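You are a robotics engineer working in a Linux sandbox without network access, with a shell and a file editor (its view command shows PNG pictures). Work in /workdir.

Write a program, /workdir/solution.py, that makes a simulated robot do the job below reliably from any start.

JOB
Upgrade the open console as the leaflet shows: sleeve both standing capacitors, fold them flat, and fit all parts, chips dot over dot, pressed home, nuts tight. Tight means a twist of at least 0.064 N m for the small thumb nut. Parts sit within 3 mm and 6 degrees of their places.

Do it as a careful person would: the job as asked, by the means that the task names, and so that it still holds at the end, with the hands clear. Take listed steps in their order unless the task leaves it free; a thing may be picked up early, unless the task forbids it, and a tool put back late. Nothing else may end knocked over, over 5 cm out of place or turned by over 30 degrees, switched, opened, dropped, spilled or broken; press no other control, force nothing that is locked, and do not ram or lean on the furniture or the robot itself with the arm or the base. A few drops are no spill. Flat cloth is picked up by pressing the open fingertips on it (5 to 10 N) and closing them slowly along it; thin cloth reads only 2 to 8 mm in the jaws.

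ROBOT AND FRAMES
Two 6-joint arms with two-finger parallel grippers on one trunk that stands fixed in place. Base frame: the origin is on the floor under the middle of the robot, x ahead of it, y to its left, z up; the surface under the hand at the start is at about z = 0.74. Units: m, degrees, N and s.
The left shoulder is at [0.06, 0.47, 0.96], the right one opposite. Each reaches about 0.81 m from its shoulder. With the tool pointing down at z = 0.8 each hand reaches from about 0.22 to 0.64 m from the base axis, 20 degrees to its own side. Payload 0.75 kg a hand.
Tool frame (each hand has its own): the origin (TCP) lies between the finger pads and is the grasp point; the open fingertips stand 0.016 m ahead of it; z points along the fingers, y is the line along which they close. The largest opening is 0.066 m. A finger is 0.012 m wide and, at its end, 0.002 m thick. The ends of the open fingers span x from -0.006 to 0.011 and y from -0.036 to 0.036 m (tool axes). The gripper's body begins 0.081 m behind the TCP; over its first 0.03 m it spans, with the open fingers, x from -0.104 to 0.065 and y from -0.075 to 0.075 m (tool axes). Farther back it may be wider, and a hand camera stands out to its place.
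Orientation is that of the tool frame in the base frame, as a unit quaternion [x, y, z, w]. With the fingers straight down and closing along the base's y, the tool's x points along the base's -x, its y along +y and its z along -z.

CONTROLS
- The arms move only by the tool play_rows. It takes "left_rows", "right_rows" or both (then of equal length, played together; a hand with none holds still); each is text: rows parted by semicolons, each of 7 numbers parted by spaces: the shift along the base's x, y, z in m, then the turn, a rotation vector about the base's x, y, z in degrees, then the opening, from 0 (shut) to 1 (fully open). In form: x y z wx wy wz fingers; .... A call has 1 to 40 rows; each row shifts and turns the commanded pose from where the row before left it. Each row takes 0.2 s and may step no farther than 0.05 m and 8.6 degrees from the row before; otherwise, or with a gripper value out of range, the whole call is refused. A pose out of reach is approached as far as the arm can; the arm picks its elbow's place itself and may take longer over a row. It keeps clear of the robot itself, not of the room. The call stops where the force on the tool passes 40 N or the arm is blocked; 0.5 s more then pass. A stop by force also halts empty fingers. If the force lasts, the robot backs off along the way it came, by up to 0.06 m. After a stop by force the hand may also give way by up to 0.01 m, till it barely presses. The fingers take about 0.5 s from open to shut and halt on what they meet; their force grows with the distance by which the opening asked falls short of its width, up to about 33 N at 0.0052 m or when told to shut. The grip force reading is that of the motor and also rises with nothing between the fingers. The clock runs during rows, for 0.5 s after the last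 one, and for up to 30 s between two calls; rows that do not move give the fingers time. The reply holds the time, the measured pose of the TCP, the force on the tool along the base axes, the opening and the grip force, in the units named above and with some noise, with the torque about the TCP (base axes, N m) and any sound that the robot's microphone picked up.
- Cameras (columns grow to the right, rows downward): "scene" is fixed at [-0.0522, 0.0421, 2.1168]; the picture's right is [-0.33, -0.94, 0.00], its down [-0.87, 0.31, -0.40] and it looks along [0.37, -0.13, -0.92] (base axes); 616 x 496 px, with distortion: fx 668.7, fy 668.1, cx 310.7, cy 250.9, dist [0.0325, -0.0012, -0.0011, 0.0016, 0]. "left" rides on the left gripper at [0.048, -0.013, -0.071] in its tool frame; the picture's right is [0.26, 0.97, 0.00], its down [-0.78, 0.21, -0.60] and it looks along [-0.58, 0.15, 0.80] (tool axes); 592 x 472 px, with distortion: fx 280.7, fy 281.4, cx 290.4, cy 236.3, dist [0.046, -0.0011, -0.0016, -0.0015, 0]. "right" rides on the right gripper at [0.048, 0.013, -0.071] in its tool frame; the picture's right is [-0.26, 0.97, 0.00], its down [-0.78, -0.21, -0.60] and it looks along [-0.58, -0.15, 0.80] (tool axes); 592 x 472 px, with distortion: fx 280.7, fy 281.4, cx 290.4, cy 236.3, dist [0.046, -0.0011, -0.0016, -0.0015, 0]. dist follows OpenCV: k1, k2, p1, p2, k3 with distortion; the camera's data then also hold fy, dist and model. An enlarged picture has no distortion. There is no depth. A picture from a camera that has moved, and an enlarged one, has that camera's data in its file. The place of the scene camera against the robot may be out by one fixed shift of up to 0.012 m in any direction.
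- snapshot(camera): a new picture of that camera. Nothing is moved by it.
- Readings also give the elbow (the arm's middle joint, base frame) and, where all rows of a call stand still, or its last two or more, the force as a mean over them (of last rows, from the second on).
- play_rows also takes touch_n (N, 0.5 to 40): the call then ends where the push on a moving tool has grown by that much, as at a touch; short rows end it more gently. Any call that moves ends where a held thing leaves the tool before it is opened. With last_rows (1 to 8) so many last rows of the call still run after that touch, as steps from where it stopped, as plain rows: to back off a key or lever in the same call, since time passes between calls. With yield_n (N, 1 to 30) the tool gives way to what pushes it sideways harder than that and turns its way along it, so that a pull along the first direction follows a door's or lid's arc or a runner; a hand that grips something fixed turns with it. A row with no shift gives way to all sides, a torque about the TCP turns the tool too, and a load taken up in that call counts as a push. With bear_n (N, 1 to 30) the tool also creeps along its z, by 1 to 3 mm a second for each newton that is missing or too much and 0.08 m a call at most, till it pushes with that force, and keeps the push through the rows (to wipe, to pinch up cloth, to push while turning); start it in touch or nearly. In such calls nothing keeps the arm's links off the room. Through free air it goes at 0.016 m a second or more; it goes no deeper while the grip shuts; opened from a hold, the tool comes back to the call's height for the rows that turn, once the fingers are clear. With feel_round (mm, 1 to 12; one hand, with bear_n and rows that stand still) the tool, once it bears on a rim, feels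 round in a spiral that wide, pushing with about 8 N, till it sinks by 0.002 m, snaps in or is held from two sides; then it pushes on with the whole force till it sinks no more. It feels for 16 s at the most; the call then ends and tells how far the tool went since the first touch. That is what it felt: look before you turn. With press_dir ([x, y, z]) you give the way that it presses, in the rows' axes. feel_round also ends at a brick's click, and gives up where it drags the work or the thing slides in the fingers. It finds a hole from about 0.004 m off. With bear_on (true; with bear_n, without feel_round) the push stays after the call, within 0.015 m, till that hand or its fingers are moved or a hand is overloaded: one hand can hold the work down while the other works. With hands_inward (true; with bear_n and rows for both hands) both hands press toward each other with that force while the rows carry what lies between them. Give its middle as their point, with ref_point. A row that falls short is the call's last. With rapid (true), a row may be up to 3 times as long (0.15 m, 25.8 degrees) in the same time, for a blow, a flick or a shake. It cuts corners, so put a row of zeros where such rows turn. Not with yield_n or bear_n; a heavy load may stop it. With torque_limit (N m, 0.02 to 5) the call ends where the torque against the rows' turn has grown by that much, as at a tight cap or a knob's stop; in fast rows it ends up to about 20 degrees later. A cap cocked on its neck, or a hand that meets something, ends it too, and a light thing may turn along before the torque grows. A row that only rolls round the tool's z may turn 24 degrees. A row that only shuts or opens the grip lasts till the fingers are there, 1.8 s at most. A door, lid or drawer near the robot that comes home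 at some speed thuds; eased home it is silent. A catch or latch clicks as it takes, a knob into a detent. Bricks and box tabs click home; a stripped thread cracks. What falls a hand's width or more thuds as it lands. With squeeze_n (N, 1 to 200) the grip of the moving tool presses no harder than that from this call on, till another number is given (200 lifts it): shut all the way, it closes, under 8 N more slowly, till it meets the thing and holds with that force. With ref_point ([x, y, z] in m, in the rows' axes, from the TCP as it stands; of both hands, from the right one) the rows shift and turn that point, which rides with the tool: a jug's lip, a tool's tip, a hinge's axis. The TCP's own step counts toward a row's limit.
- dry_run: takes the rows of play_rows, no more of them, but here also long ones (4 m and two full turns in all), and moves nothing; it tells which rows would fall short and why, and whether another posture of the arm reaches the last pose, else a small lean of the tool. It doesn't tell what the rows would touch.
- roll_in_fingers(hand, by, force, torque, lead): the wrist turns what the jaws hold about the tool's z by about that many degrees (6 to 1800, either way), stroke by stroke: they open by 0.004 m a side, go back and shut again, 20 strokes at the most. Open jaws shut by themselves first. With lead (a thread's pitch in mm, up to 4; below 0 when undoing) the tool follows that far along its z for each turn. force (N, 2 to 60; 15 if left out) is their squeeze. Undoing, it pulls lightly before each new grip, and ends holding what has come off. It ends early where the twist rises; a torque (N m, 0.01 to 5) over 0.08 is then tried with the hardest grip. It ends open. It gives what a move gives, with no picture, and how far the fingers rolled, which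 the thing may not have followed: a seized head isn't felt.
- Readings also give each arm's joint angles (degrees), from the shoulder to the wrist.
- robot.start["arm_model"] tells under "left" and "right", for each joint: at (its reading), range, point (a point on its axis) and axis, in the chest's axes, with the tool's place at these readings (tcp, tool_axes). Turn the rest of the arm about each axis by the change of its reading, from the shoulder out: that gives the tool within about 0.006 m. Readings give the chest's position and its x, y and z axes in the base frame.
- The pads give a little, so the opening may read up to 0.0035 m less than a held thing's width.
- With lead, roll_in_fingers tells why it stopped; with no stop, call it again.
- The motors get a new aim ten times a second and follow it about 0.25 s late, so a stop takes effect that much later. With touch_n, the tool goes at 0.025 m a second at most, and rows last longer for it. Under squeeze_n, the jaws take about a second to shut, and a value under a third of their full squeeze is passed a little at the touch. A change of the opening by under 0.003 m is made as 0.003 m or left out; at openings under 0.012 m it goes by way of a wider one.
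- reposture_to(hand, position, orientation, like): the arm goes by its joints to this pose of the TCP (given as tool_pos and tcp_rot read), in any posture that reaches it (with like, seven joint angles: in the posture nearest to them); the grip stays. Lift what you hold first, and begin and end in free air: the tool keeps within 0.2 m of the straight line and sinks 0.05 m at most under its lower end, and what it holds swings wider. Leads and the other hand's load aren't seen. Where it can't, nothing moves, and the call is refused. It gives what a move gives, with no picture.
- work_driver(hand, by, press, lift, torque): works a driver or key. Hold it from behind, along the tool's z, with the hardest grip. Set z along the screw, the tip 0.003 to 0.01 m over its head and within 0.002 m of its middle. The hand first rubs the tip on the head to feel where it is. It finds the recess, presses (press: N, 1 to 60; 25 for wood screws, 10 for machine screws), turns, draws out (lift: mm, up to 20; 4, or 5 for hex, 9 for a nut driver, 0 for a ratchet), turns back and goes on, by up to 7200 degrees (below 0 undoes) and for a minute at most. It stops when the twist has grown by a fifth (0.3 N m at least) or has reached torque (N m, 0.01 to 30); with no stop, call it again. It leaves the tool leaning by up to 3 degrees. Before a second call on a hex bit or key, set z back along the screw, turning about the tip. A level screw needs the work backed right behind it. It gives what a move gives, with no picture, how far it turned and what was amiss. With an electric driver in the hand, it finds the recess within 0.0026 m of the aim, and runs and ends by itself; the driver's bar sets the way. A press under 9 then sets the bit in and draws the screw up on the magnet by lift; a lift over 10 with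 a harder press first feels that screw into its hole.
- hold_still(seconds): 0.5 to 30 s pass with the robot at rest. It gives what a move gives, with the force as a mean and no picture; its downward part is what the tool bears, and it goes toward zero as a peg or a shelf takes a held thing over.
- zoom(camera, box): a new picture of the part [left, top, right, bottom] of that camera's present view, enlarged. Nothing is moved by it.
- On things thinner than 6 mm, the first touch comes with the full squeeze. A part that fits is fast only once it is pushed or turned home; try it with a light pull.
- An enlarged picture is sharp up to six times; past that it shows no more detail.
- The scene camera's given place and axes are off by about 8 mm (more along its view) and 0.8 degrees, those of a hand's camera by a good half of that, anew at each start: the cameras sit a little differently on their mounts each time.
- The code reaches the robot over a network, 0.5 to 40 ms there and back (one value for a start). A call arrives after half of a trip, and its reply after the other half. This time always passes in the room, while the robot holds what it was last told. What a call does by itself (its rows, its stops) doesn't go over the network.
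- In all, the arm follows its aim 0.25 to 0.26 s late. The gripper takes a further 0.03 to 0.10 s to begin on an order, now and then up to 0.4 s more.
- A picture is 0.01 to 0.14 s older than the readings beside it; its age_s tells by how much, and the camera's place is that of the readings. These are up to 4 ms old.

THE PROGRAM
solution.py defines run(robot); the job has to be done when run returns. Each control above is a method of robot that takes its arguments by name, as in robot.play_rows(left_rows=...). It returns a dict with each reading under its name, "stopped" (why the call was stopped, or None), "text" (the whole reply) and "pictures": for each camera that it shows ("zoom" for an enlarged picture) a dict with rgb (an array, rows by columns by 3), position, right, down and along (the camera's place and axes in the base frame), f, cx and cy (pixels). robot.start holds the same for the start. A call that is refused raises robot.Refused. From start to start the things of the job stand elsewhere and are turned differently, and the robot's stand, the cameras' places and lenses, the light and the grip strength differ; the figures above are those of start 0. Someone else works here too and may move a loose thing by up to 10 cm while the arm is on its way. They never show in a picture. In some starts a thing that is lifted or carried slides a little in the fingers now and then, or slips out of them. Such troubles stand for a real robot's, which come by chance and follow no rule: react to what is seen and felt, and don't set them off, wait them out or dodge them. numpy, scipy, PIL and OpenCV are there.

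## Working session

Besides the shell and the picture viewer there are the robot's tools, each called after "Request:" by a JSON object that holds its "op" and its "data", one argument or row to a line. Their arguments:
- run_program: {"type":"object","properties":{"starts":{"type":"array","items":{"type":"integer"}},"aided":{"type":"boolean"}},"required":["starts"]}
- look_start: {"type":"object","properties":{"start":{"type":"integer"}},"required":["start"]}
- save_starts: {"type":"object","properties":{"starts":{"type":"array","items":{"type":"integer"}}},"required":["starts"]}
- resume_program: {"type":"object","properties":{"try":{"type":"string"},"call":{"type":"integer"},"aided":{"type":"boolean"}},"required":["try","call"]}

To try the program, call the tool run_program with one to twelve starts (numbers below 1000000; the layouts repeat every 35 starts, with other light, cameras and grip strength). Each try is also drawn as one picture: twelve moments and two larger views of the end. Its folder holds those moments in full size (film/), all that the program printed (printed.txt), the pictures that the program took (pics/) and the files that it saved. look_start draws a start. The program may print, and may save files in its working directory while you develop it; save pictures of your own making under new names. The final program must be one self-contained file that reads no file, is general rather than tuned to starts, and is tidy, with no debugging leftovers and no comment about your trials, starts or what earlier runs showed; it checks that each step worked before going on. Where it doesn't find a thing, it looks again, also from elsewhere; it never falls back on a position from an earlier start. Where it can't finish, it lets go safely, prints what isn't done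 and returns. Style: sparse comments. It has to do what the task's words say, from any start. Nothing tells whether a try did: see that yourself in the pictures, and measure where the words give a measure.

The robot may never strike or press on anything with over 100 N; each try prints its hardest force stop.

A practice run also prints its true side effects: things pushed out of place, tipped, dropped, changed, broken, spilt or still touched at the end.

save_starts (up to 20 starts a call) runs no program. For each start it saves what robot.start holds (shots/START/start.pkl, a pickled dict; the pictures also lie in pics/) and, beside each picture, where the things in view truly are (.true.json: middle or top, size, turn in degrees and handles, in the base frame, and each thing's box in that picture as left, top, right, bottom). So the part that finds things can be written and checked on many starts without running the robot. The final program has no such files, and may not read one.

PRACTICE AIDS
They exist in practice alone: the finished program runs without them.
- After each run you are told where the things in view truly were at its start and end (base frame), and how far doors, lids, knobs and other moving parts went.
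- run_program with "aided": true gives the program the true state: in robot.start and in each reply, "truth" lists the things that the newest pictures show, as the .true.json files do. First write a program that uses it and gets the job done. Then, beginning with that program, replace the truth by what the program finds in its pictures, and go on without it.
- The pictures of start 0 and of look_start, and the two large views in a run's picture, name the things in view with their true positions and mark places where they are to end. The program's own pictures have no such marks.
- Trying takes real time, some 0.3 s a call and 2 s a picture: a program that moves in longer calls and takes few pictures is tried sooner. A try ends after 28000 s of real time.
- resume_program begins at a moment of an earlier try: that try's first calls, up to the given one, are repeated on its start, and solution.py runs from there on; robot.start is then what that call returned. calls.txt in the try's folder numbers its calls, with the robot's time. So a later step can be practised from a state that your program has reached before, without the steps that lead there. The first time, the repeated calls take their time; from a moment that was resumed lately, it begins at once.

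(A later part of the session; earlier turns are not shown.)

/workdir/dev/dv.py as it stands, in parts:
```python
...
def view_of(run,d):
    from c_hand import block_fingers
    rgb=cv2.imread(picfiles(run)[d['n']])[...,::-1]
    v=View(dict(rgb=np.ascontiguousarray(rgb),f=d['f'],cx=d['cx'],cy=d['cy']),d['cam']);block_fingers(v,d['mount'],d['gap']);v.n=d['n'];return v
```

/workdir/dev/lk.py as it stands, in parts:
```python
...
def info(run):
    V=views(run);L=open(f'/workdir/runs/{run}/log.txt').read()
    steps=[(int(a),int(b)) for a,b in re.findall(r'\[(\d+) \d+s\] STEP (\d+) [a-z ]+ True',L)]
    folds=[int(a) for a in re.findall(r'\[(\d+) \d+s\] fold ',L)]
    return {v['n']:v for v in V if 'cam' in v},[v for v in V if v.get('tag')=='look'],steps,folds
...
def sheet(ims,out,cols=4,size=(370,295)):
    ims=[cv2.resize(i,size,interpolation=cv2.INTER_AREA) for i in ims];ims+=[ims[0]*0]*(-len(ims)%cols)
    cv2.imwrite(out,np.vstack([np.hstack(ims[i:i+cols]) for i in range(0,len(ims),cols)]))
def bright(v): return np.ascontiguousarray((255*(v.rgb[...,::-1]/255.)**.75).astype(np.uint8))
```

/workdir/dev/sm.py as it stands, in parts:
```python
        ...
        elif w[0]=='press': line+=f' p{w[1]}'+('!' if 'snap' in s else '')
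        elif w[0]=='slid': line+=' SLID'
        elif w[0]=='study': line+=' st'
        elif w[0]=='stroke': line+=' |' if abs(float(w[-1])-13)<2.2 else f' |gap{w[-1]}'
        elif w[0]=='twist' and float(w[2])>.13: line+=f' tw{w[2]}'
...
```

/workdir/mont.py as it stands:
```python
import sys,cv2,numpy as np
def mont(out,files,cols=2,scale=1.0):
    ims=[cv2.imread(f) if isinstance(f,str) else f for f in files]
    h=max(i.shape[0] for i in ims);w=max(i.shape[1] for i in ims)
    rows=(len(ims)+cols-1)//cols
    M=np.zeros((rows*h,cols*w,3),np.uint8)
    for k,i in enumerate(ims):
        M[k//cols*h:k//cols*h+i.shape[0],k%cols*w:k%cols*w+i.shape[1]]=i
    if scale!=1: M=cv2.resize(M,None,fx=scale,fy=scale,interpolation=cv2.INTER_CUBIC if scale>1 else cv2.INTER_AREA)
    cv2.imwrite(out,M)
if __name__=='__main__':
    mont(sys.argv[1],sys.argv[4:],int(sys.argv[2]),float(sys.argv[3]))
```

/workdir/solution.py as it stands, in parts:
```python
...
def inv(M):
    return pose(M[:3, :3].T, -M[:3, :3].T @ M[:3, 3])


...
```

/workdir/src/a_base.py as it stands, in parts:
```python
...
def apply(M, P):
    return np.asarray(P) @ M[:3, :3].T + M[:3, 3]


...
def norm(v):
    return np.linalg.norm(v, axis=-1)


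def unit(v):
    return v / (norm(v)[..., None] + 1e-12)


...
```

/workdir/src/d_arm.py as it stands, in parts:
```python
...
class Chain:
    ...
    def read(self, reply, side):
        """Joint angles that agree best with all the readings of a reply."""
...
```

```bash
cd /workdir && python3 - <<'EOF'
s=open('dev/sm.py').read()
s=s.replace("""line+=' |' if abs(float(w[-1])-13)<2.2 else f' |gap{w[-1]}'""","""g=w[w.index('drift')-1];line+=' |' if abs(float(g)-13)<2.2 else f' |gap{g}'""")
s=s.replace("""        elif w[0]=='slid'""","""        elif w[0] in('stayed','found','no'): line+=' '+w[0].upper()
        elif w[0]=='slid'""")
open('dev/sm.py','w').write(s)
EOF
python3 dev/sm.py 013_start13 013_start5 013_start14 013_start15 013_start4 2>&1 | cut -c1-700
```

```text
== 013_start13
 0 sleeve  301s @126:Lf2.53~~ left=18.19 left=0.59 seen [0.57 0.6 1.12] in(0.86)
 1 sleeve  160s @194:Lf3.63 TIGHT left=-0.31 <<235 the console is not where it was>> @254:Lf2.45~ left=1.15 seen [0.36 1.66 0.93] in(0.72)
 2 boot  144s fold[0.8  0.34 0.27 0.25 0.27 0.28] fold[0.64 0.21 0.2  0.18 0.26 0.15] @323:Lf1.57 left=1.88 p10 p18 p24 in(0.35) in(0.4) in(0.42) st @373:Rf0.48 left=1.4 p10 p18!
 3 memory  413s @407:Lf0.83~~ left=2.59 p10 p18 p24 in(0.38) in(0.36) in(0.38) st @456:Lf2.15 TIGHT <<470 the memory chip has turned in the fingers>> @481:Rf0.6 <<485 the memory chip does not lie as it seemed to>> st @488:Ls5.06 <<501 stopped in row 10 (left hand): the held thing left the tool; the commanded pose is>> st @509:Lf4.94~ left=0.46 p10 p18 p24 in(0.46) p12 p20 p27 in(0.39) in(0.57) in(0.44) st @578:Rf0.58 SLID~~ left=4.37 SLID~~ left=4.24 SLID~ left=2.37 p10 p18 p24 in(0.76) p12!
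 4 memory  318s st SEARCH @715:Rs0.24 SEARCH @783:Rf0.88 SLID left=1.43 p10 p18 p24 in(0.8) p12 p20!
 5 spacer  66s @836:Rf0.61~~ left=0.84 seen [-0.07 -0.02 -0.22] in(0.82)
 6 spacer  49s @882:Rf0.42 left=-0.41 seen [-0.53 0.49 -0.24] in(0.89)
 7 upgrad  51s @922:Rf0.35~ left=1.2 p10 p18!
 8 thumb  207s @959:Rf0.64 <<971 stopped in row 5 (right hand): the held thing left the tool; the commanded pose is>> st LOOK @981:Rf0.66 left=1.54 STAYED | | | | | | | tw0.15 tw0.14 tw0.14 tw0.2
 9 thumb  296s st @1090:Rf3.65 <<1093 the thumb nut does not lie as it seemed to>> st @1096:Rf4.17 <<1110 the thumb nut has turned in the fingers>> @1121:Rf0.38 <<1124 the thumb nut does not lie as it seemed to>> st @1127:Rs5.17 @1147:Rf3.49 left=4.22 STAYED | | | | | | | tw0.16 tw0.2 tw0.22 tw0.21 tw0.18 tw0.19
10 graphi  41s @1262:Rf0.56 left=1.41 p10 p18!
11 modula  45s @1293:Lf0.59 left=-0.01 p10!
12 heat  89s st @1332:Rf1.47~~ left=7.03 left=0.49 seen [-0.39 0.36 0.55] in(0.63)
13 jack  51s @1395:Rf0.18~ left=1.04 p10 p18!
14 cartri  53s @1431:Rf0.5~ left=-0.18 seen [-0.37 0.57 0.21] in(0.94)
 in(0.56) in(0.96) END [] cpu 512 s, 369 MB
== 013_start5
 0 sleeve  278s @127:Lf2.25~ left=0.18 seen [0.18 0.18 0.62] in(0.88)
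 1 sleeve  93s @173:Lf2.16~~ left=17.91~ left=1.31 seen [0.42 1.51 1.34] in(0.81)
 2 boot  219s fold[0.51 0.24 0.29 0.25 0.3  0.28] fold[0.55 0.28 0.19 0.25 0.29 0.23] @261:Ls3.99 st @284:Ls2.36 <<287 the boot chip does not lie as it seemed to>> st @290:Ls2.41 <<293 the boot chip does not lie as it seemed to>> st @296:Ls4.67 st @319:Rf1.16 left=1.57 p10 p18!
 3 memory  72s @353:Lf0.82 left=2.36 p10 p18 p24 in(0.85) p12!
 4 memory  186s @405:Ls8.35 st @428:Ls6.65 st @452:Ls2.77 st @475:Lf0.5 left=-0.19 p10 p18 p24 in(0.82) p12!
 5 spacer  58s @525:Rf0.64 left=-1.21 seen [-0.63 0.41 -0.59] in(0.77)
 6 spacer  51s @571:Rf0.44 left=-0.59 seen [-0.62 0.24 -0.44] in(0.85)
 7 upgrad  45s @613:Rf0.56 left=1.37 p10 p18!
 8 thumb  227s @649:Rf0.62 left=2.9 seen [-0.91 0.48 8.99] <<683 stopped in row 3 (right hand): the held thing left the tool; the commanded pose is>> st FOUND | | | | | | | tw0.14 tw0.17 tw0.19 tw0.2 tw0.14 <<767 stopped in row 4 (right hand): the held thing left the tool; the commanded pose is>> | tw0.28 tw0.2 tw0.17 tw0.14
 9 thumb  173s @789:Rf0.45 left=4.89 STAYED | | | | | | | tw0.14 tw0.2 tw0.2 tw0.2 tw0.18
10 graphi  68s @897:Rf0.55 left=-0.01 p10 p18 p24 in(0.76) p12 p20!
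11 modula  45s @948:Lf0.59 left=0.56 p10!
12 heat  56s @986:Lf1.27~~ left=0.55 seen [0.12 0.02 0.09] in(0.56)
13 jack  93s @1029:Rs2.65 @1050:Rf0.61~ left=1.35 p10!
14 cartri  54s NO st @1088:Rf0.63 left=0.32 seen [-0.45 0.49 0.55] in(0.9)
 in(0.46) in(0.89) END [] cpu 359 s, 367 MB
== 013_start14
 0 sleeve  396s DRAG @141:Lf3.46 left=0.21 <<180 the console is not where it was>> @198:Lf2.96 left=0.11 seen [0.45 0.29 0.6 ] in(0.89)
 1 sleeve  63s @243:Lf2.74 left=-0.09 seen [0.47 1.59 0.54] in(0.8)
 2 boot  87s fold[0.63 0.47 0.39 0.29 0.28 0.22] fold[0.63 0.38 0.39 0.29 0.3  0.16] @311:Lf2.24 left=2.3 p10 p18!
 3 memory  73s @344:Lf1.81 left=0.7 p10 p18 p24 in(0.69) p12 p20!
 4 memory  77s @398:Lf0.83 left=0.23 p10 p18 p24 in(0.75) p12!
 5 spacer  67s @451:Rf0.72~~ left=-0.62 seen [-0.6  0.45 -0.62] in(0.8)
 6 spacer  48s @499:Rf0.55 left=-0.47 seen [-0.55 0.45 -0.4 ] in(0.82)
 7 upgrad  46s @539:Rf0.32 left=1.06 p10 p18!
 8 thumb  160s @577:Rf0.76 left=3.09 STAYED | | | | | | | tw0.17 tw0.14 tw0.21 tw0.19
 9 thumb  184s @675:Rf0.4 left=3.63 SLID seen [-0.3  0.39 4.09] | | | | | | | tw0.15 tw0.19 tw0.14 tw0.18 tw0.17 tw0.29 tw0.2
10 graphi  45s @794:Rf0.64 left=-0.28 p10 p18!
11 modula  46s @831:Lf1.66 left=1.02 p10!
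12 heat  59s @868:Rf1.54 SLID left=0.55 seen [-0.22 0.69 0.39] in(0.67)
13 jack  42s @911:Rf0.19 left=1.14 p10!
14 cartri  45s @944:Rf0.7 left=0.07 seen [-0.41 0.44 0.24] in(0.92)
 in(0.52) in(0.95) END [] cpu 289 s, 303 MB
== 013_start15
 0 sleeve  331s @126:Ls4.86 @147:Lf4.03~~ left=1.21 seen [0.43 0.87 1.53] in(0.88)
 1 sleeve  68s @191:Lf2.12 left=1.18 seen [0.46 1.23 1.14] in(0.91)
 2 boot  252s fold[0.85 0.29 0.26 0.2  0.26 0.25] fold[0.63 0.2  0.3  0.22 0.32 0.27] @259:Ls8.33 st @282:Ls6.55 st @305:Ls2.73 st @329:Ls2.23 @349:Rf0.47 left=0.49 p10 p18!
 3 memory  133s @385:Ls8.7 <<389 the memory chip does not lie as it seemed to>> st LOOK @395:Ls6.95 @415:Lf1.69~ left=0.02 p10 p18 p24 in(0.88) p12 p20!
 4 memory  199s st @472:Ls2.34 <<475 the memory chip does not lie as it seemed to>> st @478:Ls2.31 <<499 stopped in row 2 (left hand): the force on the tool passed its limit at 40 N (the >> st @519:Ls2.26 st @542:Lf0.57~ left=1.08 p10 p18!
 5 spacer  66s @576:Rf0.64~ left=-0.84 seen [-0.7  0.36 -0.67] in(0.82)
 6 spacer FAILED 848s SEARCH @718:Rs0.29 SEARCH SEARCH SEARCH SEARCH SEARCH <<1031 no spacer was found>>
11 modula  54s @1033:Lf0.6~ left=0.47 p10!
12 heat  148s @1070:Rf1.71~~ left=6.5~~ left=10.79~~ left=7.66~~ left=0.41 seen [-0.39 0.67 0.39] in(0.67)
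13 jack  83s @1176:Rs3.16 @1196:Rf0.67 left=1.05 p10 p18!
14 cartri  52s @1233:Rf0.59~~ left=0.45 seen [ 0.43 -0.1  0.4 ] in(0.94)
 6 spacer  300s in(0.56) in(0.96) SEARCH @1378:Rs1.53 @1402:Rf1.55 left=-0.43 seen [-0.57 0.24 -0.45] in(0.91)
 7 upgrad  51s @1444:Rf0.4~ left=1.32 p10 p18!
 8 thumb FAILED 327s @1480:Rf0.63~ left=1.57 seen [-1.48 0.39 5.92] STAYED | | | | | <<1565 stopped in row 10 (right hand): the held thing left the tool; the commanded pose i>> | | <<1590 stopped in row 16 (right hand): the held thing left the tool; the commanded pose i>> | <<1606 stopped in row 14 (right hand): the held thing left the tool; the commanded pose i>> | <<1622 stopped in row 9 (right hand): the held thing left the tool; the commanded pose is>> | <<1638 stopped in row 8 (right hand): the held thing left the tool; the commanded pose is>> | <<1654 stopped in row 12 (right hand): the held thing left the tool; the commanded pose i>> | <<1669 stopped in row 8 (right hand): the held th
 9 thumb FAILED 0s
10 graphi FAILED 0s
 END ['fit the thumb nut', 'fit the thumb nut', 'fit the graphics chip'] cpu 872 s, 367 MB
== 013_start4
 TIGHT <<41 aceback (most recent call last):>>
   File "solution.py", line 2649, in run
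   File "solution.py", line 2602, in work
   File "solution.py", line 1370, in prepare
   File "solution.py", line 1335, in calibrate
   ValueError: attempt to get argmin of an empty sequence END ['fit the sleeve', 'fit the sleeve', 'fit the boot chip', 'fit the memory chip', 'fit the memory chip', 'fit the spacer', 'fit the spacer', 'fit the upgrade card', 'fit the thumb nut', 'fit the thumb nut', 'fit the graphics chip', 'fit the modulator lid', 'fit the heat sink', 'fit the jack block', 'fit the cartridge guide', 'fold a capacitor', 'fold a capacitor'] cpu 21 s, 232 MB
```

```bash
cd /workdir && python3 dev/sm.py 013_start1 013_start3 013_start6 013_start7 013_start8 2>&1 | cut -c1-700
```

```text
== 013_start1
 0 sleeve  332s @129:Lf2.69~~ left=26.36~~ left=21.62~ left=0.5 seen [0.41 1.63 0.65] in(0.86)
 1 sleeve  61s @217:Lf5.28 left=0.06 seen [0.41 1.66 0.44] in(0.88)
 2 boot  225s fold[0.87 0.6  0.25 0.25 0.25 0.26] fold[0.92 0.66 0.31 0.3  0.23 0.22] @283:Ls7.76 st st st st st st st @327:Ls2.48 st @351:Rf1.19 left=0.46 p10 p18!
 3 memory  158s st @392:Ls8.25 @413:Rf0.6 <<417 the memory chip does not lie as it seemed to>> st LOOK st @439:Lf1.03 left=1.02 p10!
 4 memory FAILED 535s st SEARCH st st @525:Rs0.3 SEARCH @557:Rs7.5 <<560 the memory chip does not lie as it seemed to>> st LOOK st SEARCH SEARCH TIGHT <<599 no free way for the arm>> SEARCH st st SEARCH @680:Rf0.93 <<683 the memory chip does not lie as it seemed to>> st LOOK <<701 no memory chip was found>>
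 5 spacer  54s @701:Rf0.66 left=-1.16 seen [-0.38 0.58 -1.04] in(0.87)
 6 spacer  50s @743:Rf0.48 left=-1.07 seen [-0.26 0.76 -0.91] in(0.87)
 7 upgrad  44s @785:Rf0.37 left=0.96 p10 p18!
 8 thumb  160s @821:Rf0.75 left=2.7 STAYED | | | | | | | tw0.2 tw0.17 tw0.25 tw0.28
 9 thumb  172s @919:Rf0.39 left=4.75 STAYED | | | | | | | tw0.2 tw0.19 tw0.14 tw0.15 tw0.15
10 graphi  70s @1027:Rf0.56 left=2.2 p10 p18 <<1060 stopped in row 4 (right hand): the force on the tool passed its limit at 40 N (the>> p12 p20!
11 modula  54s @1083:Lf0.68~~ left=0.66 p10!
12 heat  93s @1120:Ls3.42 @1141:Rf1.49 left=0.02 seen [-0.44 0.93 0.26] in(0.6)
13 jack  50s @1184:Rf0.45~ left=1.16 p10 p18!
14 cartri  76s @1219:Rf0.52~~ left=7.63~~ left=5.83 seen [0.29 0.21 5.63] in(0.95)
 4 memory FAILED 953s in(0.59) in(0.96) SEARCH st st st st SEARCH @1353:Rs4.2 <<1356 the memory chip does not lie as it seemed to>> st LOOK st st st @1383:Rs4.54 <<1386 the memory chip does not lie as it seemed to>> st LOOK st SEARCH SEARCH TIGHT st st st st st @1526:Ls4.69 <<1529 the memory chip does not lie as it seemed to>> st LOOK st st st @1547:Ls6.25 <<1551 the memory chip does not lie as it seemed to>> st @1556:Ls6.49 <<1559 the memory chip does not lie as it seemed to>> st LOOK st st st st SEARCH st st st st st NO st @1645:Ls6.57 <<1649 the memory chip does not lie as it seemed to>> st LOOK st st SEARCH
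 END ['fit the memory chip'] cpu 940 s, 396 MB
== 013_start3
 0 sleeve  396s DRAG DRAG DRAG DRAG DRAG DRAG DRAG DRAG @232:Lf2.59~ left=0.7 seen [0.37 0.93 1.05] in(0.93)
 1 sleeve  324s @278:Lf2.28~~ left=15.33~~ left=23.23~~ left=24.16~~ left=13.49~~ left=1.32 seen [ 1.64 -0.13 1.36] in(0.39) in(0.28) in(0.41) st @428:Rs5.96 SLID @449:Rf2.1~~ left=0.95 seen [-0.97 0.67 0.38] in(0.33) in(0.47)
 2 boot  144s fold[0.67 0.23 0.23 0.23 0.26 0.21] fold[0.54 0.28 0.2  0.35 0.29 0.3 ] @520:Ls2.39 @541:Rf0.56 left=1.69 p10 p18 p24 in(0.69) p12 p20!
 3 memory  44s @595:Rf1.23 left=0.88 p10 p18 p24!
 4 memory  186s @631:Ls9.85 st @655:Ls6.69 st @678:Ls2.27 st @701:Lf1.38 left=1.54 p10 p18!
 5 spacer  57s @736:Rf0.77 left=-1.19 seen [-0.44 0.45 -0.73] in(0.89)
 6 spacer  65s @780:Rf0.47~ left=-0.91 seen [-0.4  0.61 -0.69] in(0.88)
 7 upgrad  54s @826:Rf0.32~~ left=2.6 p10 p18!
 8 thumb  161s @862:Rf0.69 left=4.85 STAYED | | | | | | | tw0.17 tw0.2 tw0.17
 9 thumb  178s @961:Rf0.39 left=4.83 SLID seen [-0.97 0.65 5.33] | | | | | | | tw0.14 tw0.26 tw0.25 tw0.21 tw0.17
10 graphi  67s @1072:Rf0.55 left=-0.09 p10 p18 p24 in(0.83) p12 p20!
11 modula  49s @1126:Lf2.8 left=0.05 p10 p18!
12 heat  95s @1167:Ls2.63 @1189:Rf1.17~~ left=-0.17 seen [ 0.36 -0.09 -0.15] in(0.62)
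13 jack  43s @1229:Rf0.2 left=2.07 p10!
14 cartri  53s @1262:Rf0.69~~ left=5.62 seen [0.4 0.14 5.36] in(0.95)
 in(0.55) in(0.95) END [] cpu 346 s, 367 MB
== 013_start6
 0 sleeve  340s TIGHT @126:Ls4.97 TIGHT <<130 the sleeve does not lie as it seemed to>> st @135:Lf2.3~~ left=15.49~ left=1.01 SLID seen [0.53 2.72 0.17] in(0.79)
 1 sleeve FAILED 395s @205:Ls4.97 TIGHT <<208 the sleeve does not lie as it seemed to>> TIGHT st @213:Ls5.08 TIGHT <<216 the sleeve does not lie as it seemed to>> TIGHT st @221:Ls5.08 TIGHT <<224 the sleeve does not lie as it seemed to>> TIGHT <<226 no free way for the arm>> @226:Ls5.08 <<229 the sleeve does not lie as it seemed to>> TIGHT <<231 no free way for the arm>> @231:Ls5.08 <<234 the sleeve does not lie as it seemed to>> TIGHT st @239:Ls5.11 TIGHT <<242 the sleeve does not lie as it seemed to>> TIGHT st @247:Ls4.98 TIGHT <<250 the sleeve does not lie as it seemed to>> st @255:Ls4.97 TIGHT <<258 the sleeve does not lie as it seemed to>> TIGHT st @263:Ls4.98 TIGHT <<266 the sleeve doe
 2 boot  108s fold[0.79 0.28 0.21 0.21 0.27 0.14] @317:Ls2.05 @338:Rf0.47 left=0.28 p10 p18!
 3 memory  62s @374:Lf1.52~ left=0.71 p10 p18!
 4 memory  71s @412:Lf0.97 left=0.86 p10 p18 p24 in(0.76) p12!
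 5 spacer  56s @464:Rf0.52 left=-0.2 seen [-0.41 0.28 -0.16] in(0.81)
 6 spacer  58s @507:Rf0.46~ left=-1.38 seen [-0.01 0.84 -0.89] in(0.84)
 7 upgrad  47s @552:Rf0.27 left=0.74 p10 p18!
 8 thumb  252s @590:Rf0.43 left=4.99 STAYED | | | | | | <<674 stopped in row 10 (right hand): the held thing left the tool; the commanded pose i>> | <<691 stopped in row 16 (right hand): the held thing left the tool; the commanded pose i>> | | tw0.19 tw0.21 <<722 stopped in row 5 (right hand): the held thing left the tool; the commanded pose is>> | tw0.22 tw0.19 tw0.15 tw0.15
 9 thumb  180s @749:Rf0.42 left=3.17 STAYED | | | | | | | tw0.14 tw0.14 tw0.28 tw0.24
10 graphi  166s @859:Rs7.4 st @882:Rs2.47 <<885 the graphics chip does not lie as it seemed to>> st @890:Rs2.39 TIGHT TIGHT st @914:Rf0.53~ left=0.09 p10 p18 p24!
11 modula  53s @951:Lf1.26~~ left=0.82 p10!
12 heat  88s @989:Ls2.56 @1010:Rf0.59~ left=-1.0 seen [-0.59 0.14 -0.51] in(0.66)
13 jack  54s st @1056:Rf0.19~ left=1.81 p10!
14 cartri  52s NO st @1094:Rf0.34 left=0.39 seen [-0.29 0.58 0.6 ] in(0.95)
 1 sleeve  257s in(0.5) in(0.94) @1141:Ls5.0 TIGHT <<1145 the sleeve does not lie as it seemed to>> st @1150:Ls4.99 TIGHT <<1153 the sleeve does not lie as it seemed to>> st @1158:Ls4.99 TIGHT <<1161 the sleeve does not lie as it seemed to>> st @1166:Ls4.99 TIGHT <<1169 the sleeve does not lie as it seemed to>> st @1174:Ls5.12 TIGHT <<1177 the sleeve does not lie as it seemed to>> TIGHT <<1179 no free way for the arm>> @1179:Ls5.12 TIGHT @1199:Lf2.13~~ left=2.16 seen [ 0.28 -0.21 2.64] in(0.93)
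 fold[0.88 0.36 0.24 0.2  0.29 0.22] END [] cpu 702 s, 373 MB
== 013_start7
 0 sleeve  276s @126:Lf2.23 left=1.26 seen [0.62 0.18 1.46] in(0.94)
 1 sleeve  69s @171:Rf2.42 left=0.45 seen [-0.44 0.36 0.71] in(0.86)
 2 boot FAILED 489s fold[0.48 0.35 0.28 0.21 0.3  0.26] fold[0.63 0.3  0.18 0.22 0.19 0.17] st st SEARCH @298:Rs9.99 <<301 the boot chip does not lie as it seemed to>> st LOOK TIGHT <<307 no free way for the arm>> st st st st @319:Rs0.47 SEARCH st st SEARCH SEARCH TIGHT <<379 no free way for the arm>> SEARCH st st SEARCH @407:Rs4.09 <<410 the boot chip does not lie as it seemed to>> st LOOK @419:Rs6.99 TIGHT <<422 the boot chip does not lie as it seemed to>> TIGHT st LOOK TIGHT <<428 no free way for the arm>> TIGHT st TIGHT <<431 no free way for the arm>> TIGHT <<431 no free way for the arm>> TIGHT <<431 no free way for the arm>> TIGHT <<431 no free way for the arm>> TIGHT <<431 no free way 
 3 memory  83s @431:Lf1.08 left=0.69 p10 p18 p24 in(0.87) p12 p20!
 4 memory  157s @483:Ls6.65 st @507:Ls2.17 <<510 the memory chip does not lie as it seemed to>> st @513:Ls2.32 st @536:Lf0.59 left=0.28 p10 p18!
 5 spacer  58s @572:Rf0.61 left=-2.13 seen [-0.69 0.87 -1.21] in(0.81)
 6 spacer  51s @614:Rf1.17 left=-0.8 seen [ 0.34 0.49 -0.18] in(0.9)
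 7 upgrad  121s @657:Rf0.32~ left=1.05 p10 p18! <<694 stopped in row 3 (right hand): the held thing left the tool; the commanded pose is>> p12 p20 p27 in(0.83) p12 p20 p30 in(0.84) p12 p20 p30 in(0.83)
 8 thumb  196s @752:Rf0.58 left=3.4 SLID seen [ 0.43 -0.73 2.93] | | | | | <<833 stopped in row 12 (right hand): the held thing left the tool; the commanded pose i>> | | | tw0.23 tw0.15 tw0.23 tw0.18
 9 thumb  212s @874:Rf0.39 <<885 stopped in row 4 (right hand): the held thing left the tool; the commanded pose is>> st @893:Rf0.4 left=4.71 STAYED | | | | | | | tw0.19 tw0.26 tw0.23 tw0.19 tw0.14
10 graphi  40s @1006:Rf0.51 left=1.29 p10 p18!
11 modula  53s @1039:Lf0.57~~ left=0.18 p10!
12 heat  46s @1077:Lf1.63 left=-0.92 seen [ 0.22 0.12 -0.53] in(0.55)
13 jack  58s @1119:Rf1.97~~ left=2.36 p10 p18!
14 cartri  47s @1156:Rf0.46 left=0.05 seen [-0.39 0.73 0.3 ] in(0.95)
 2 boot FAILED 335s in(0.56) in(0.95) st st st SEARCH st st st SEARCH TIGHT <<1242 no free way for the arm>> SEARCH SEARCH TIGHT <<1281 no free way for the arm>> st st st SEARCH st SEARCH @1321:Rs4.09 <<1324 the boot chip does not lie as it seemed to>> st LOOK @1333:Rs9.36 <<1336 the boot chip does not lie as it seemed to>> st LOOK st st st st st SEARCH <<1387 no boot chip was found>>
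 END ['fit the boot chip'] cpu 628 s, 376 MB
== 013_start8
 0 sleeve  307s @126:Ls3.84 @147:Lf2.18 left=0.58 seen [0.69 1.07 0.51] in(0.91)
 1 sleeve  59s @190:Lf2.17 left=0.44 seen [0.72 0.27 0.68] in(0.87)
 2 boot  132s fold[0.7  0.41 0.24 0.19 0.22 0.3 ] fold[0.9  0.68 0.38 0.22 0.24 0.31] @254:Lf1.11 <<257 the boot chip does not lie as it seemed to>> st LOOK @263:Lf1.28~ left=0.6 p10 p18 p24 in(0.84) p12 p20!
 3 memory  46s @316:Lf0.59 left=0.4 p10 p18!
 4 memory  113s @351:Lf0.62 left=0.01 p10 p18 p24 in(0.84) p12 p20 p27 in(0.68) p12 p20 p30 in(0.67) p12 p20 p30 in(0.69)
 5 spacer  63s @450:Rf0.84 left=-0.1 seen [-0.51 0.24 -0.21] in(0.84)
 6 spacer  52s @492:Rf0.64 left=-1.05 seen [-0.46 0.43 -0.89] in(0.84)
 7 upgrad  46s @533:Rf0.26 left=0.83 p10 p18!
 8 thumb  176s @571:Rf0.46 left=5.06 seen [-0.66 0.26 4.5 ] | | | | | | | tw0.24 tw0.18 tw0.14 tw0.19 tw0.18
 9 thumb  174s @678:Rf0.42 left=4.35 STAYED | | | | | | | tw0.23 tw0.19 tw0.29 tw0.23
10 graphi  43s @788:Rf0.48 left=0.16 p10 p18!
11 modula  51s @824:Lf0.45 left=-0.21 p10!
12 heat  42s @863:Lf0.7 left=-0.24 seen [0.53 0.13 0.06] in(0.58)
13 jack  82s @903:Rs1.91 @924:Rf0.49 left=1.05 p10!
14 cartri  50s @959:Rf0.27 left=-0.0 seen [-0.45 0.4  0.25] in(0.94)
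 in(0.51) in(0.94) END [] cpu 321 s, 242 MB
```

```bash
cd /workdir && cat runs/013_start4/log.txt | cut -c1-250 | head -30; ls runs/013_start4/dbg; cat dev/pm.sh; cat dev/lg.sh
```

```text
[6 7s] mount 1.86 [ 46.48  11.5  -67.54]
[10 11s] mount 1.87 [ 50.85 -12.82 -82.67]
[13 17s] find [np.float64(0.6848689749171702), np.float64(0.6842193994047687), np.float64(0.3317558547921707), np.float64(0.2694131532777693)] 1675.88
[16 21s] cal 0.73 1534.32 [-0.34  1.41 -1.36  0.06  0.11  0.17]
[19 27s] cal 0.8 1133.53 [-0.06  0.16 -0.53 -0.1   0.12 -0.03]
[22 38s] cal 0.8 806.66 [ 0.16  0.11 -0.04  0.06  0.06  0.05]
[25 44s] cal 0.76 1310.62 [-0.2  -0.25 -0.43  0.05  0.15 -0.05]
[28 49s] cal 0.72 1710.59 [-0.54 -0.08  0.16 -0.02  0.18 -0.04]
[31 55s] cal 0.82 1238.67 [ 0.09  0.29 -0.18 -0.01 -0.07  0.04]
[31 55s] calibrated right [ 0.05  0.54 -0.79 -1.04 -2.38 -0.91] [-24.7   -8.13  -0.18   0.    -0.    -0.01] [459.81 -83.57 745.     0.     0.     1.64]
[35 65s] find [np.float64(0.6547312759560727), np.float64(0.6549934690147665), np.float64(0.3098606530876997), np.float64(0.2804906721593767)] 1664.86
[38 76s] cal 0.81 1130.92 [ 5.2  -9.06 -2.4  -0.16 -1.41  1.58]
[38 76s] tight travel 40.0 [-991.77   16.49]
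[41 84s] cal 0.68 1633.68 [-0.98 -0.47  1.44 -0.09  0.28  0.09]
[41 84s] CRASH Traceback (most recent call last):
  File "solution.py", line 2649, in run
    job.work()
    ~~~~~~~~^^
  File "solution.py", line 2602, in work
    self.prepare()
    ~~~~~~~~~~~~^^
  File "solution.py", line 1370, in prepare
    self.calibrate(arm)
    ~~~~~~~~~~~~~~^^^^^
  File "solution.py", line 1335, in calibrate
    travel(arm, q[np.argmin(cost + self.random.uniform(0, 0.2 + 0.3 * misses, len(q)))], self.terrain())
                  ~~~~~~~~~^^^^^^^^^^^^^^^^^^^^^^^^^^^^^^^^^^^^^^^^^^^^^^^^^^^^^^^^^^^
    return _wrapfunc(a, 'argmin', axis=axis, out=out, **kwds)
0013_find.jpg
0035_find.jpg
#!/bin/bash
# pm.sh RUN a b [cols scale pattern]
cd /workdir; python3 mont.py /tmp/m.png ${4:-4} ${5:-0.62} $(ls runs/$1/dbg/*.jpg | grep "${6:-jpg}" | awk -F/ -v a=$2 -v b=$3 '{n=substr($NF,1,4)+0} n>=a&&n<=b')
#!/bin/bash
# lg.sh RUN a b [grep -v pattern]
awk -v a=$2 -v b=$3 '{n=substr($1,2)+0} /^\[/{ok=(n>=a&&n<=b)} ok' /workdir/runs/$1/log.txt | grep -v "${4:-^$}" | sed 's/  */ /g; s/ [0-9]*s\]/]/' | cut -c1-${W:-170}
```

```bash
cd /workdir && cat dev/lk.py; grep -A22 "survey" runs/013_start7/log.txt | head -24; W=260 dev/lg.sh 013_start7 230 330 "descend\|feel\|console"
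```

```text
"""bench state and view for a 'look' record or any picture of a run"""
import sys; sys.path[:0]=['/workdir/dev','/workdir/src']
from dv import *
from aid import *
import re
@functools.lru_cache(None)
def info(run):
    V=views(run);L=open(f'/workdir/runs/{run}/log.txt').read()
    steps=[(int(a),int(b)) for a,b in re.findall(r'\[(\d+) \d+s\] STEP (\d+) [a-z ]+ True',L)]
    folds=[int(a) for a in re.findall(r'\[(\d+) \d+s\] fold ',L)]
    return {v['n']:v for v in V if 'cam' in v},[v for v in V if v.get('tag')=='look'],steps,folds
def bench_at(run,n):
    cams,looks,steps,folds=info(run)
    st=min(looks,key=lambda l:abs(l['n']-n)+(0 if l['seen']==n else .5)+1000*(l['seen']!=n and any(m['seen']==n for m in looks)))
    b=offline(int(run.split('start')[1])%35 if int(run.split('start')[1])%35<20 else 0);b.loose=[];b.console,b.tray,b.mat=st['console'],st['tray'],st['mat']
    b.folded=[sum(f<n for f in folds)>k for k in(0,1)]
    for at,k in steps:
        if at<=n:
            p=Part(STEPS[k][0],None);p.seat=shift(STEPS[k][1])
            if k<2 and b.folded[k]: p.seat=b.capacitor(k)@shift(0,0,2)
            p.pose=b.console@p.seat;b.fitted.append(p)
    return b,view_of(run,cams[n]),st
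def brief(p): return f'{p.kind.name[:8]} {np.round(p.middle).astype(int)} up{p.pose[2,2]:.2f} w{p.worth:.0f} l{p.likeness:.2f}{"D" if p.dotted else ""}'
def sheet(ims,out,cols=4,size=(370,295)):
    ims=[cv2.resize(i,size,interpolation=cv2.INTER_AREA) for i in ims];ims+=[ims[0]*0]*(-len(ims)%cols)
    cv2.imwrite(out,np.vstack([np.hstack(ims[i:i+cols]) for i in range(0,len(ims),cols)]))
def bright(v): return np.ascontiguousarray((255*(v.rgb[...,::-1]/255.)**.75).astype(np.uint8))
[126 195s] survey 
    upgrade card [ 444.07 -281.43  753.62] up 1.00 worth 6119 like 1.17 False 
    jack block [ 409.24 -379.92  757.22] up -0.00 worth 1974 like 1.16 False 
    modulator lid [523.41 238.64 757.29] up 1.00 worth 1793 like 1.01 False 
    cartridge guide [ 553.69 -268.95  757.12] up 1.00 worth 1732 like 0.94 False 
    graphics chip [ 490.31 -262.76  756.68] up 1.00 worth 1148 like 1.12 True 
    memory chip [407.15 140.8  748.83] up 1.00 worth 931 like 1.54 True 
    heat sink [495.13 126.89 757.43] up 1.00 worth 710 like 1.15 False 
    memory chip [348.2  204.06 748.91] up -1.00 worth 697 like 1.24 False 
    sleeve [550.83 169.31 749.08] up -0.00 worth 474 like 1.59 False 
    thumb nut [ 360.85 -278.07  751.48] up 1.00 worth 455 like 2.34 True 
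    sleeve [269.86 -66.53 743.98] up 0.00 worth 447 like 1.49 False 
    spacer [333.78  27.11 750.67] up 1.00 worth 432 like 2.84 True 
    thumb nut [ 467.5  -475.77  746.4 ] up 1.00 worth 431 like 2.22 True 
    spacer [ 594.8  -288.26  750.71] up 1.00 worth 307 like 2.20 True 
    boot chip [601.85  -3.04 758.76] up -0.01 worth 54 like 0.17 False
[126 195s] plan sleeve left final 2.23 0.86 0.2 1.17 tip [-0.1   0.   12.93] z [0.79 0.   0.61] y [0. 1. 0.]
[130 234s] confirm sleeve 0.91 [-1.39  1.59  0.89 -0.57  0.08  0.  ] own 613.9 2.36 [('boot chip', 50), ('boot chip', 45)] False
[133 238s] refit sleeve 0.91 [-0.55 -0.07 -0.74 -0.12  0.29  0.  ]
[134 239s] descend 8.16 [0.61 0.09 0.07]
[135 240s] descend 3 [-0.29  0.53 -0.6 ]
[136 240s] descend 0 [-1.13 -0.63 -1.09]
[136 240s] at grasp 2.76 [-1.13 -0.63 -1.09]
[236] folded [ 2.76 -0.79 -0.73] [ 2. -1.9 5.7] []
[240] fold [0.63 0.3 0.18 0.22 0.19 0.17] [-0.34 -0.37 0.14 0. 0. 0. ]
[243] study boot chip [601.85 -3.04 745. ]
[247] study boot chip [ 308.59 -345.04 745. ]
[247] search boot chip 0
[298] plan boot chip right stage 9.99 0.71 0.83 0.75 tip [0. 0.98 4.6 ] z [ 0. -0.5 0.87] y [-1. -0. -0.]
[301] confirm boot chip 0.25 [ 0.57 -13.43 -0.74 0.63 -0.18 -0.61] own -133.63 -0.27 [] False
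[301] TROUBLE the boot chip does not lie as it seemed to
[304] study boot chip [315.49 -53.65 745. ]
[304] look round boot chip [315.49 -53.65 748.88]
[307] tight travel 680.0 [233.72 156.55]
[307] TROUBLE no free way for the arm
[310] study boot chip [ 466.34 -410.04 745. ]
[313] study boot chip [ 350.44 -416.88 745. ] boot chip [ 330.97 -409.43 752.8 ] up 0.09 worth 53 like 0.15 False;
[316] study boot chip [ 330.97 -409.43 745. ]
[319] study boot chip [ 374.75 -410.13 745. ]
[319] plan upgrade card right stage 0.47 0.24 0.14 0.09 tip [0. 0. 8.8] z [ 0. 0. -1.] y [0. 1. 0.]
[322] confirm upgrade card 0.82 [-0.58 0.3 0.44 -0.3 0.13 0.05] own 5031.6 1.13 [('upgrade card', 4323), ('upgrade card', 462), ('upgrade card', 471)] False
[325] refit upgrade card 0.82 [-0.15 -0.09 -0.07 0.02 -0. -0.06]
[328] at grasp 1.7 [-1.15 -0.39 0.22]
[329] gripped 39.2 40.0 13.7
```

View /workdir/runs/013_start7/film.png

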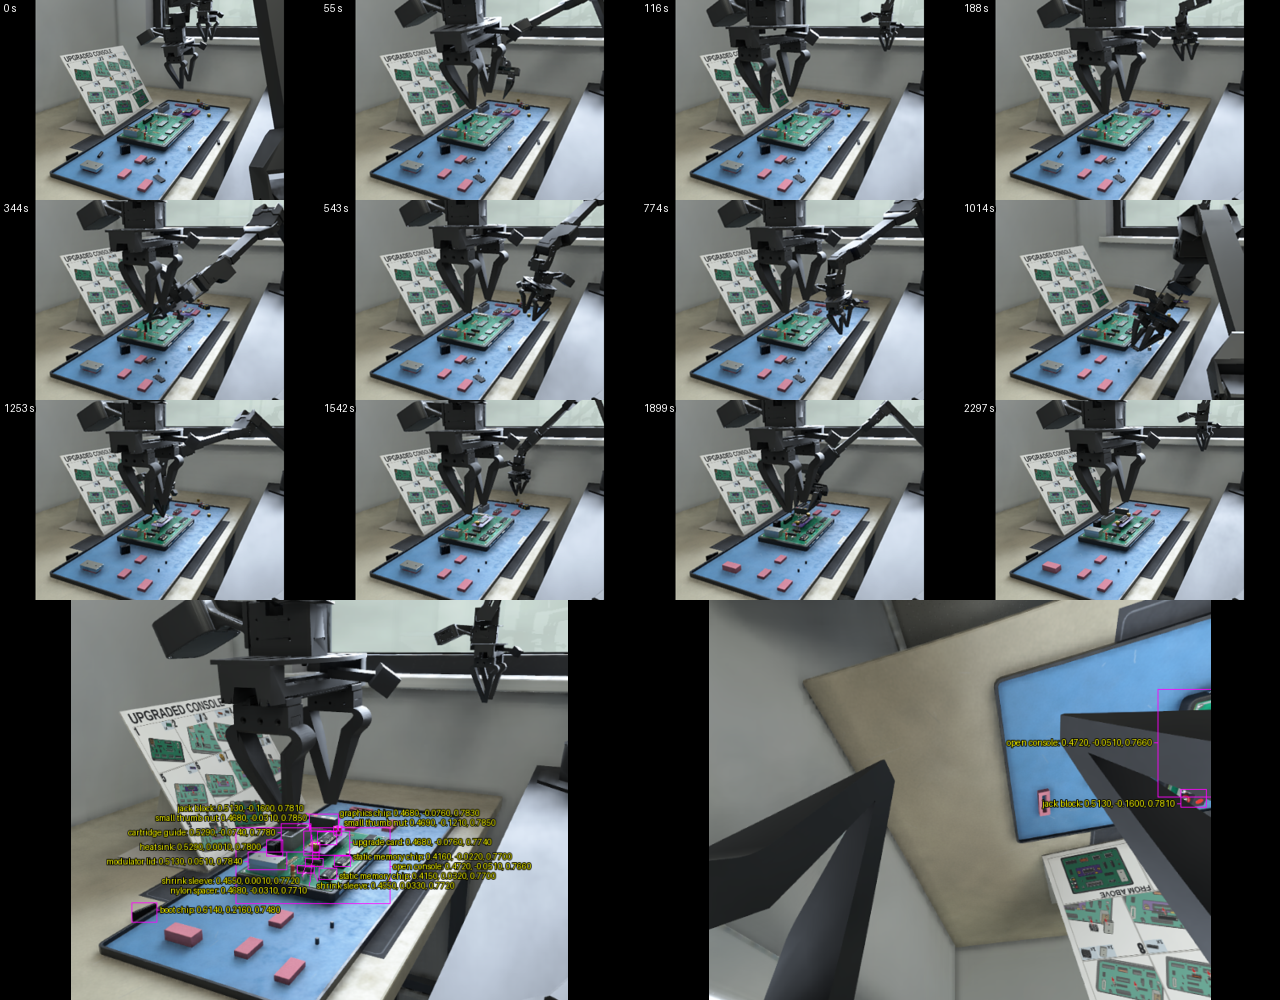

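```bash
cd /workdir && cat > dev/crops.py <<'EOF'
"""crops.py RUN x y z [size] [nmax] : crops of all pictures that show a point"""
import sys; sys.path[:0]=['/workdir/dev','/workdir/src']
from lk import *
run=sys.argv[1];P=np.array(sys.argv[2:5],float);size=float(sys.argv[5]) if len(sys.argv)>5 else 90
lo,hi=(int(sys.argv[6]),int(sys.argv[7])) if len(sys.argv)>7 else (0,1e9)
cams,looks,_,_=info(run);ims=[];c=[]
for n,v in cams.items():
    if not lo<=n<=hi: continue
    L=apply(inv(v['cam']),P)
    if L[2]<20: continue
    u=L[:2]/L[2]*v['f']+[v['cx'],v['cy']]
    if 10<u[0]<580 and 10<u[1]<460: c.append((v['f']/L[2],n,u))
seen={l['seen']:l for l in looks}
c=[x for x in c if x[1] in seen] or c
for s,n,u in sorted(sorted(c,key=lambda x:-x[0])[:12],key=lambda x:x[1]):
    view=view_of(run,cams[n]);im=bright(view);h=size*s/2
    M=np.array([[150/h,0,150-u[0]*150/h],[0,150/h,150-u[1]*150/h]])
    im=cv2.warpAffine(im,M,(300,300),flags=cv2.INTER_CUBIC)
    d=norm((seen[n]['point']-P)[:2]) if n in seen else -1
    ray=unit(P-view.camera[:3,3])
    cv2.putText(im,f'{n} s{s:.1f} d{d:.0f}/{seen[n]["radius"] if n in seen else 0} {np.degrees(np.arccos(-ray[2])):.0f}deg',(2,14),0,.5,(0,255,255),1);ims.append(im)
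sheet(ims,'/tmp/m.png',4,(300,300))
EOF
python3 dev/crops.py 013_start7 616 210 748 && cp /tmp/m.png /tmp/a.png; python3 dev/crops.py 013_start1 297 292 748; grep -A16 "survey" runs/013_start1/log.txt | head -17
```

```text
[129 199s] survey 
    upgrade card [ 413.78 -327.53  758.65] up 0.98 worth 3070 like 0.65 False 
    cartridge guide [ 552.4  -256.29  758.04] up 1.00 worth 1619 like 0.70 False 
    modulator lid [519.93 244.96 756.81] up 1.00 worth 1330 like 0.62 False 
    jack block [ 571.66 -371.1   758.18] up 1.00 worth 1312 like 0.78 False 
    graphics chip [ 487.69 -251.95  756.79] up 1.00 worth 1088 like 1.07 True 
    boot chip [364.35 342.23 743.96] up -1.00 worth 998 like 1.69 False 
    sleeve [324.96 251.32 748.99] up 0.00 worth 508 like 1.55 False 
    sleeve [581.34 131.25 749.1 ] up -0.00 worth 477 like 1.49 False 
    spacer [ 340.61 -295.49  750.68] up 1.00 worth 403 like 2.82 True 
    thumb nut [ 325.99 -259.26  751.36] up 1.00 worth 362 like 1.84 True 
    heat sink [580.6  162.23 757.59] up 1.00 worth 360 like 0.74 False 
    spacer [363.04 -82.39 750.7 ] up 1.00 worth 302 like 1.90 True 
    thumb nut [ 453.12 -476.6   746.41] up 1.00 worth 253 like 1.29 True 
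    memory chip [258.89  74.37 744.04] up -1.00 worth 166 like 0.43 False
[129 199s] plan sleeve left final 2.69 1.18 0.37 1.14 tip [ 1.37  0.   14.05] z [-0.79  0.   -0.61] y [-0. -1. -0.]
[133 237s] confirm sleeve 0.95 [ 0.04  1.29  0.62 -0.29 -0.17 -0.  ] own 496.23 1.88 [] False
```

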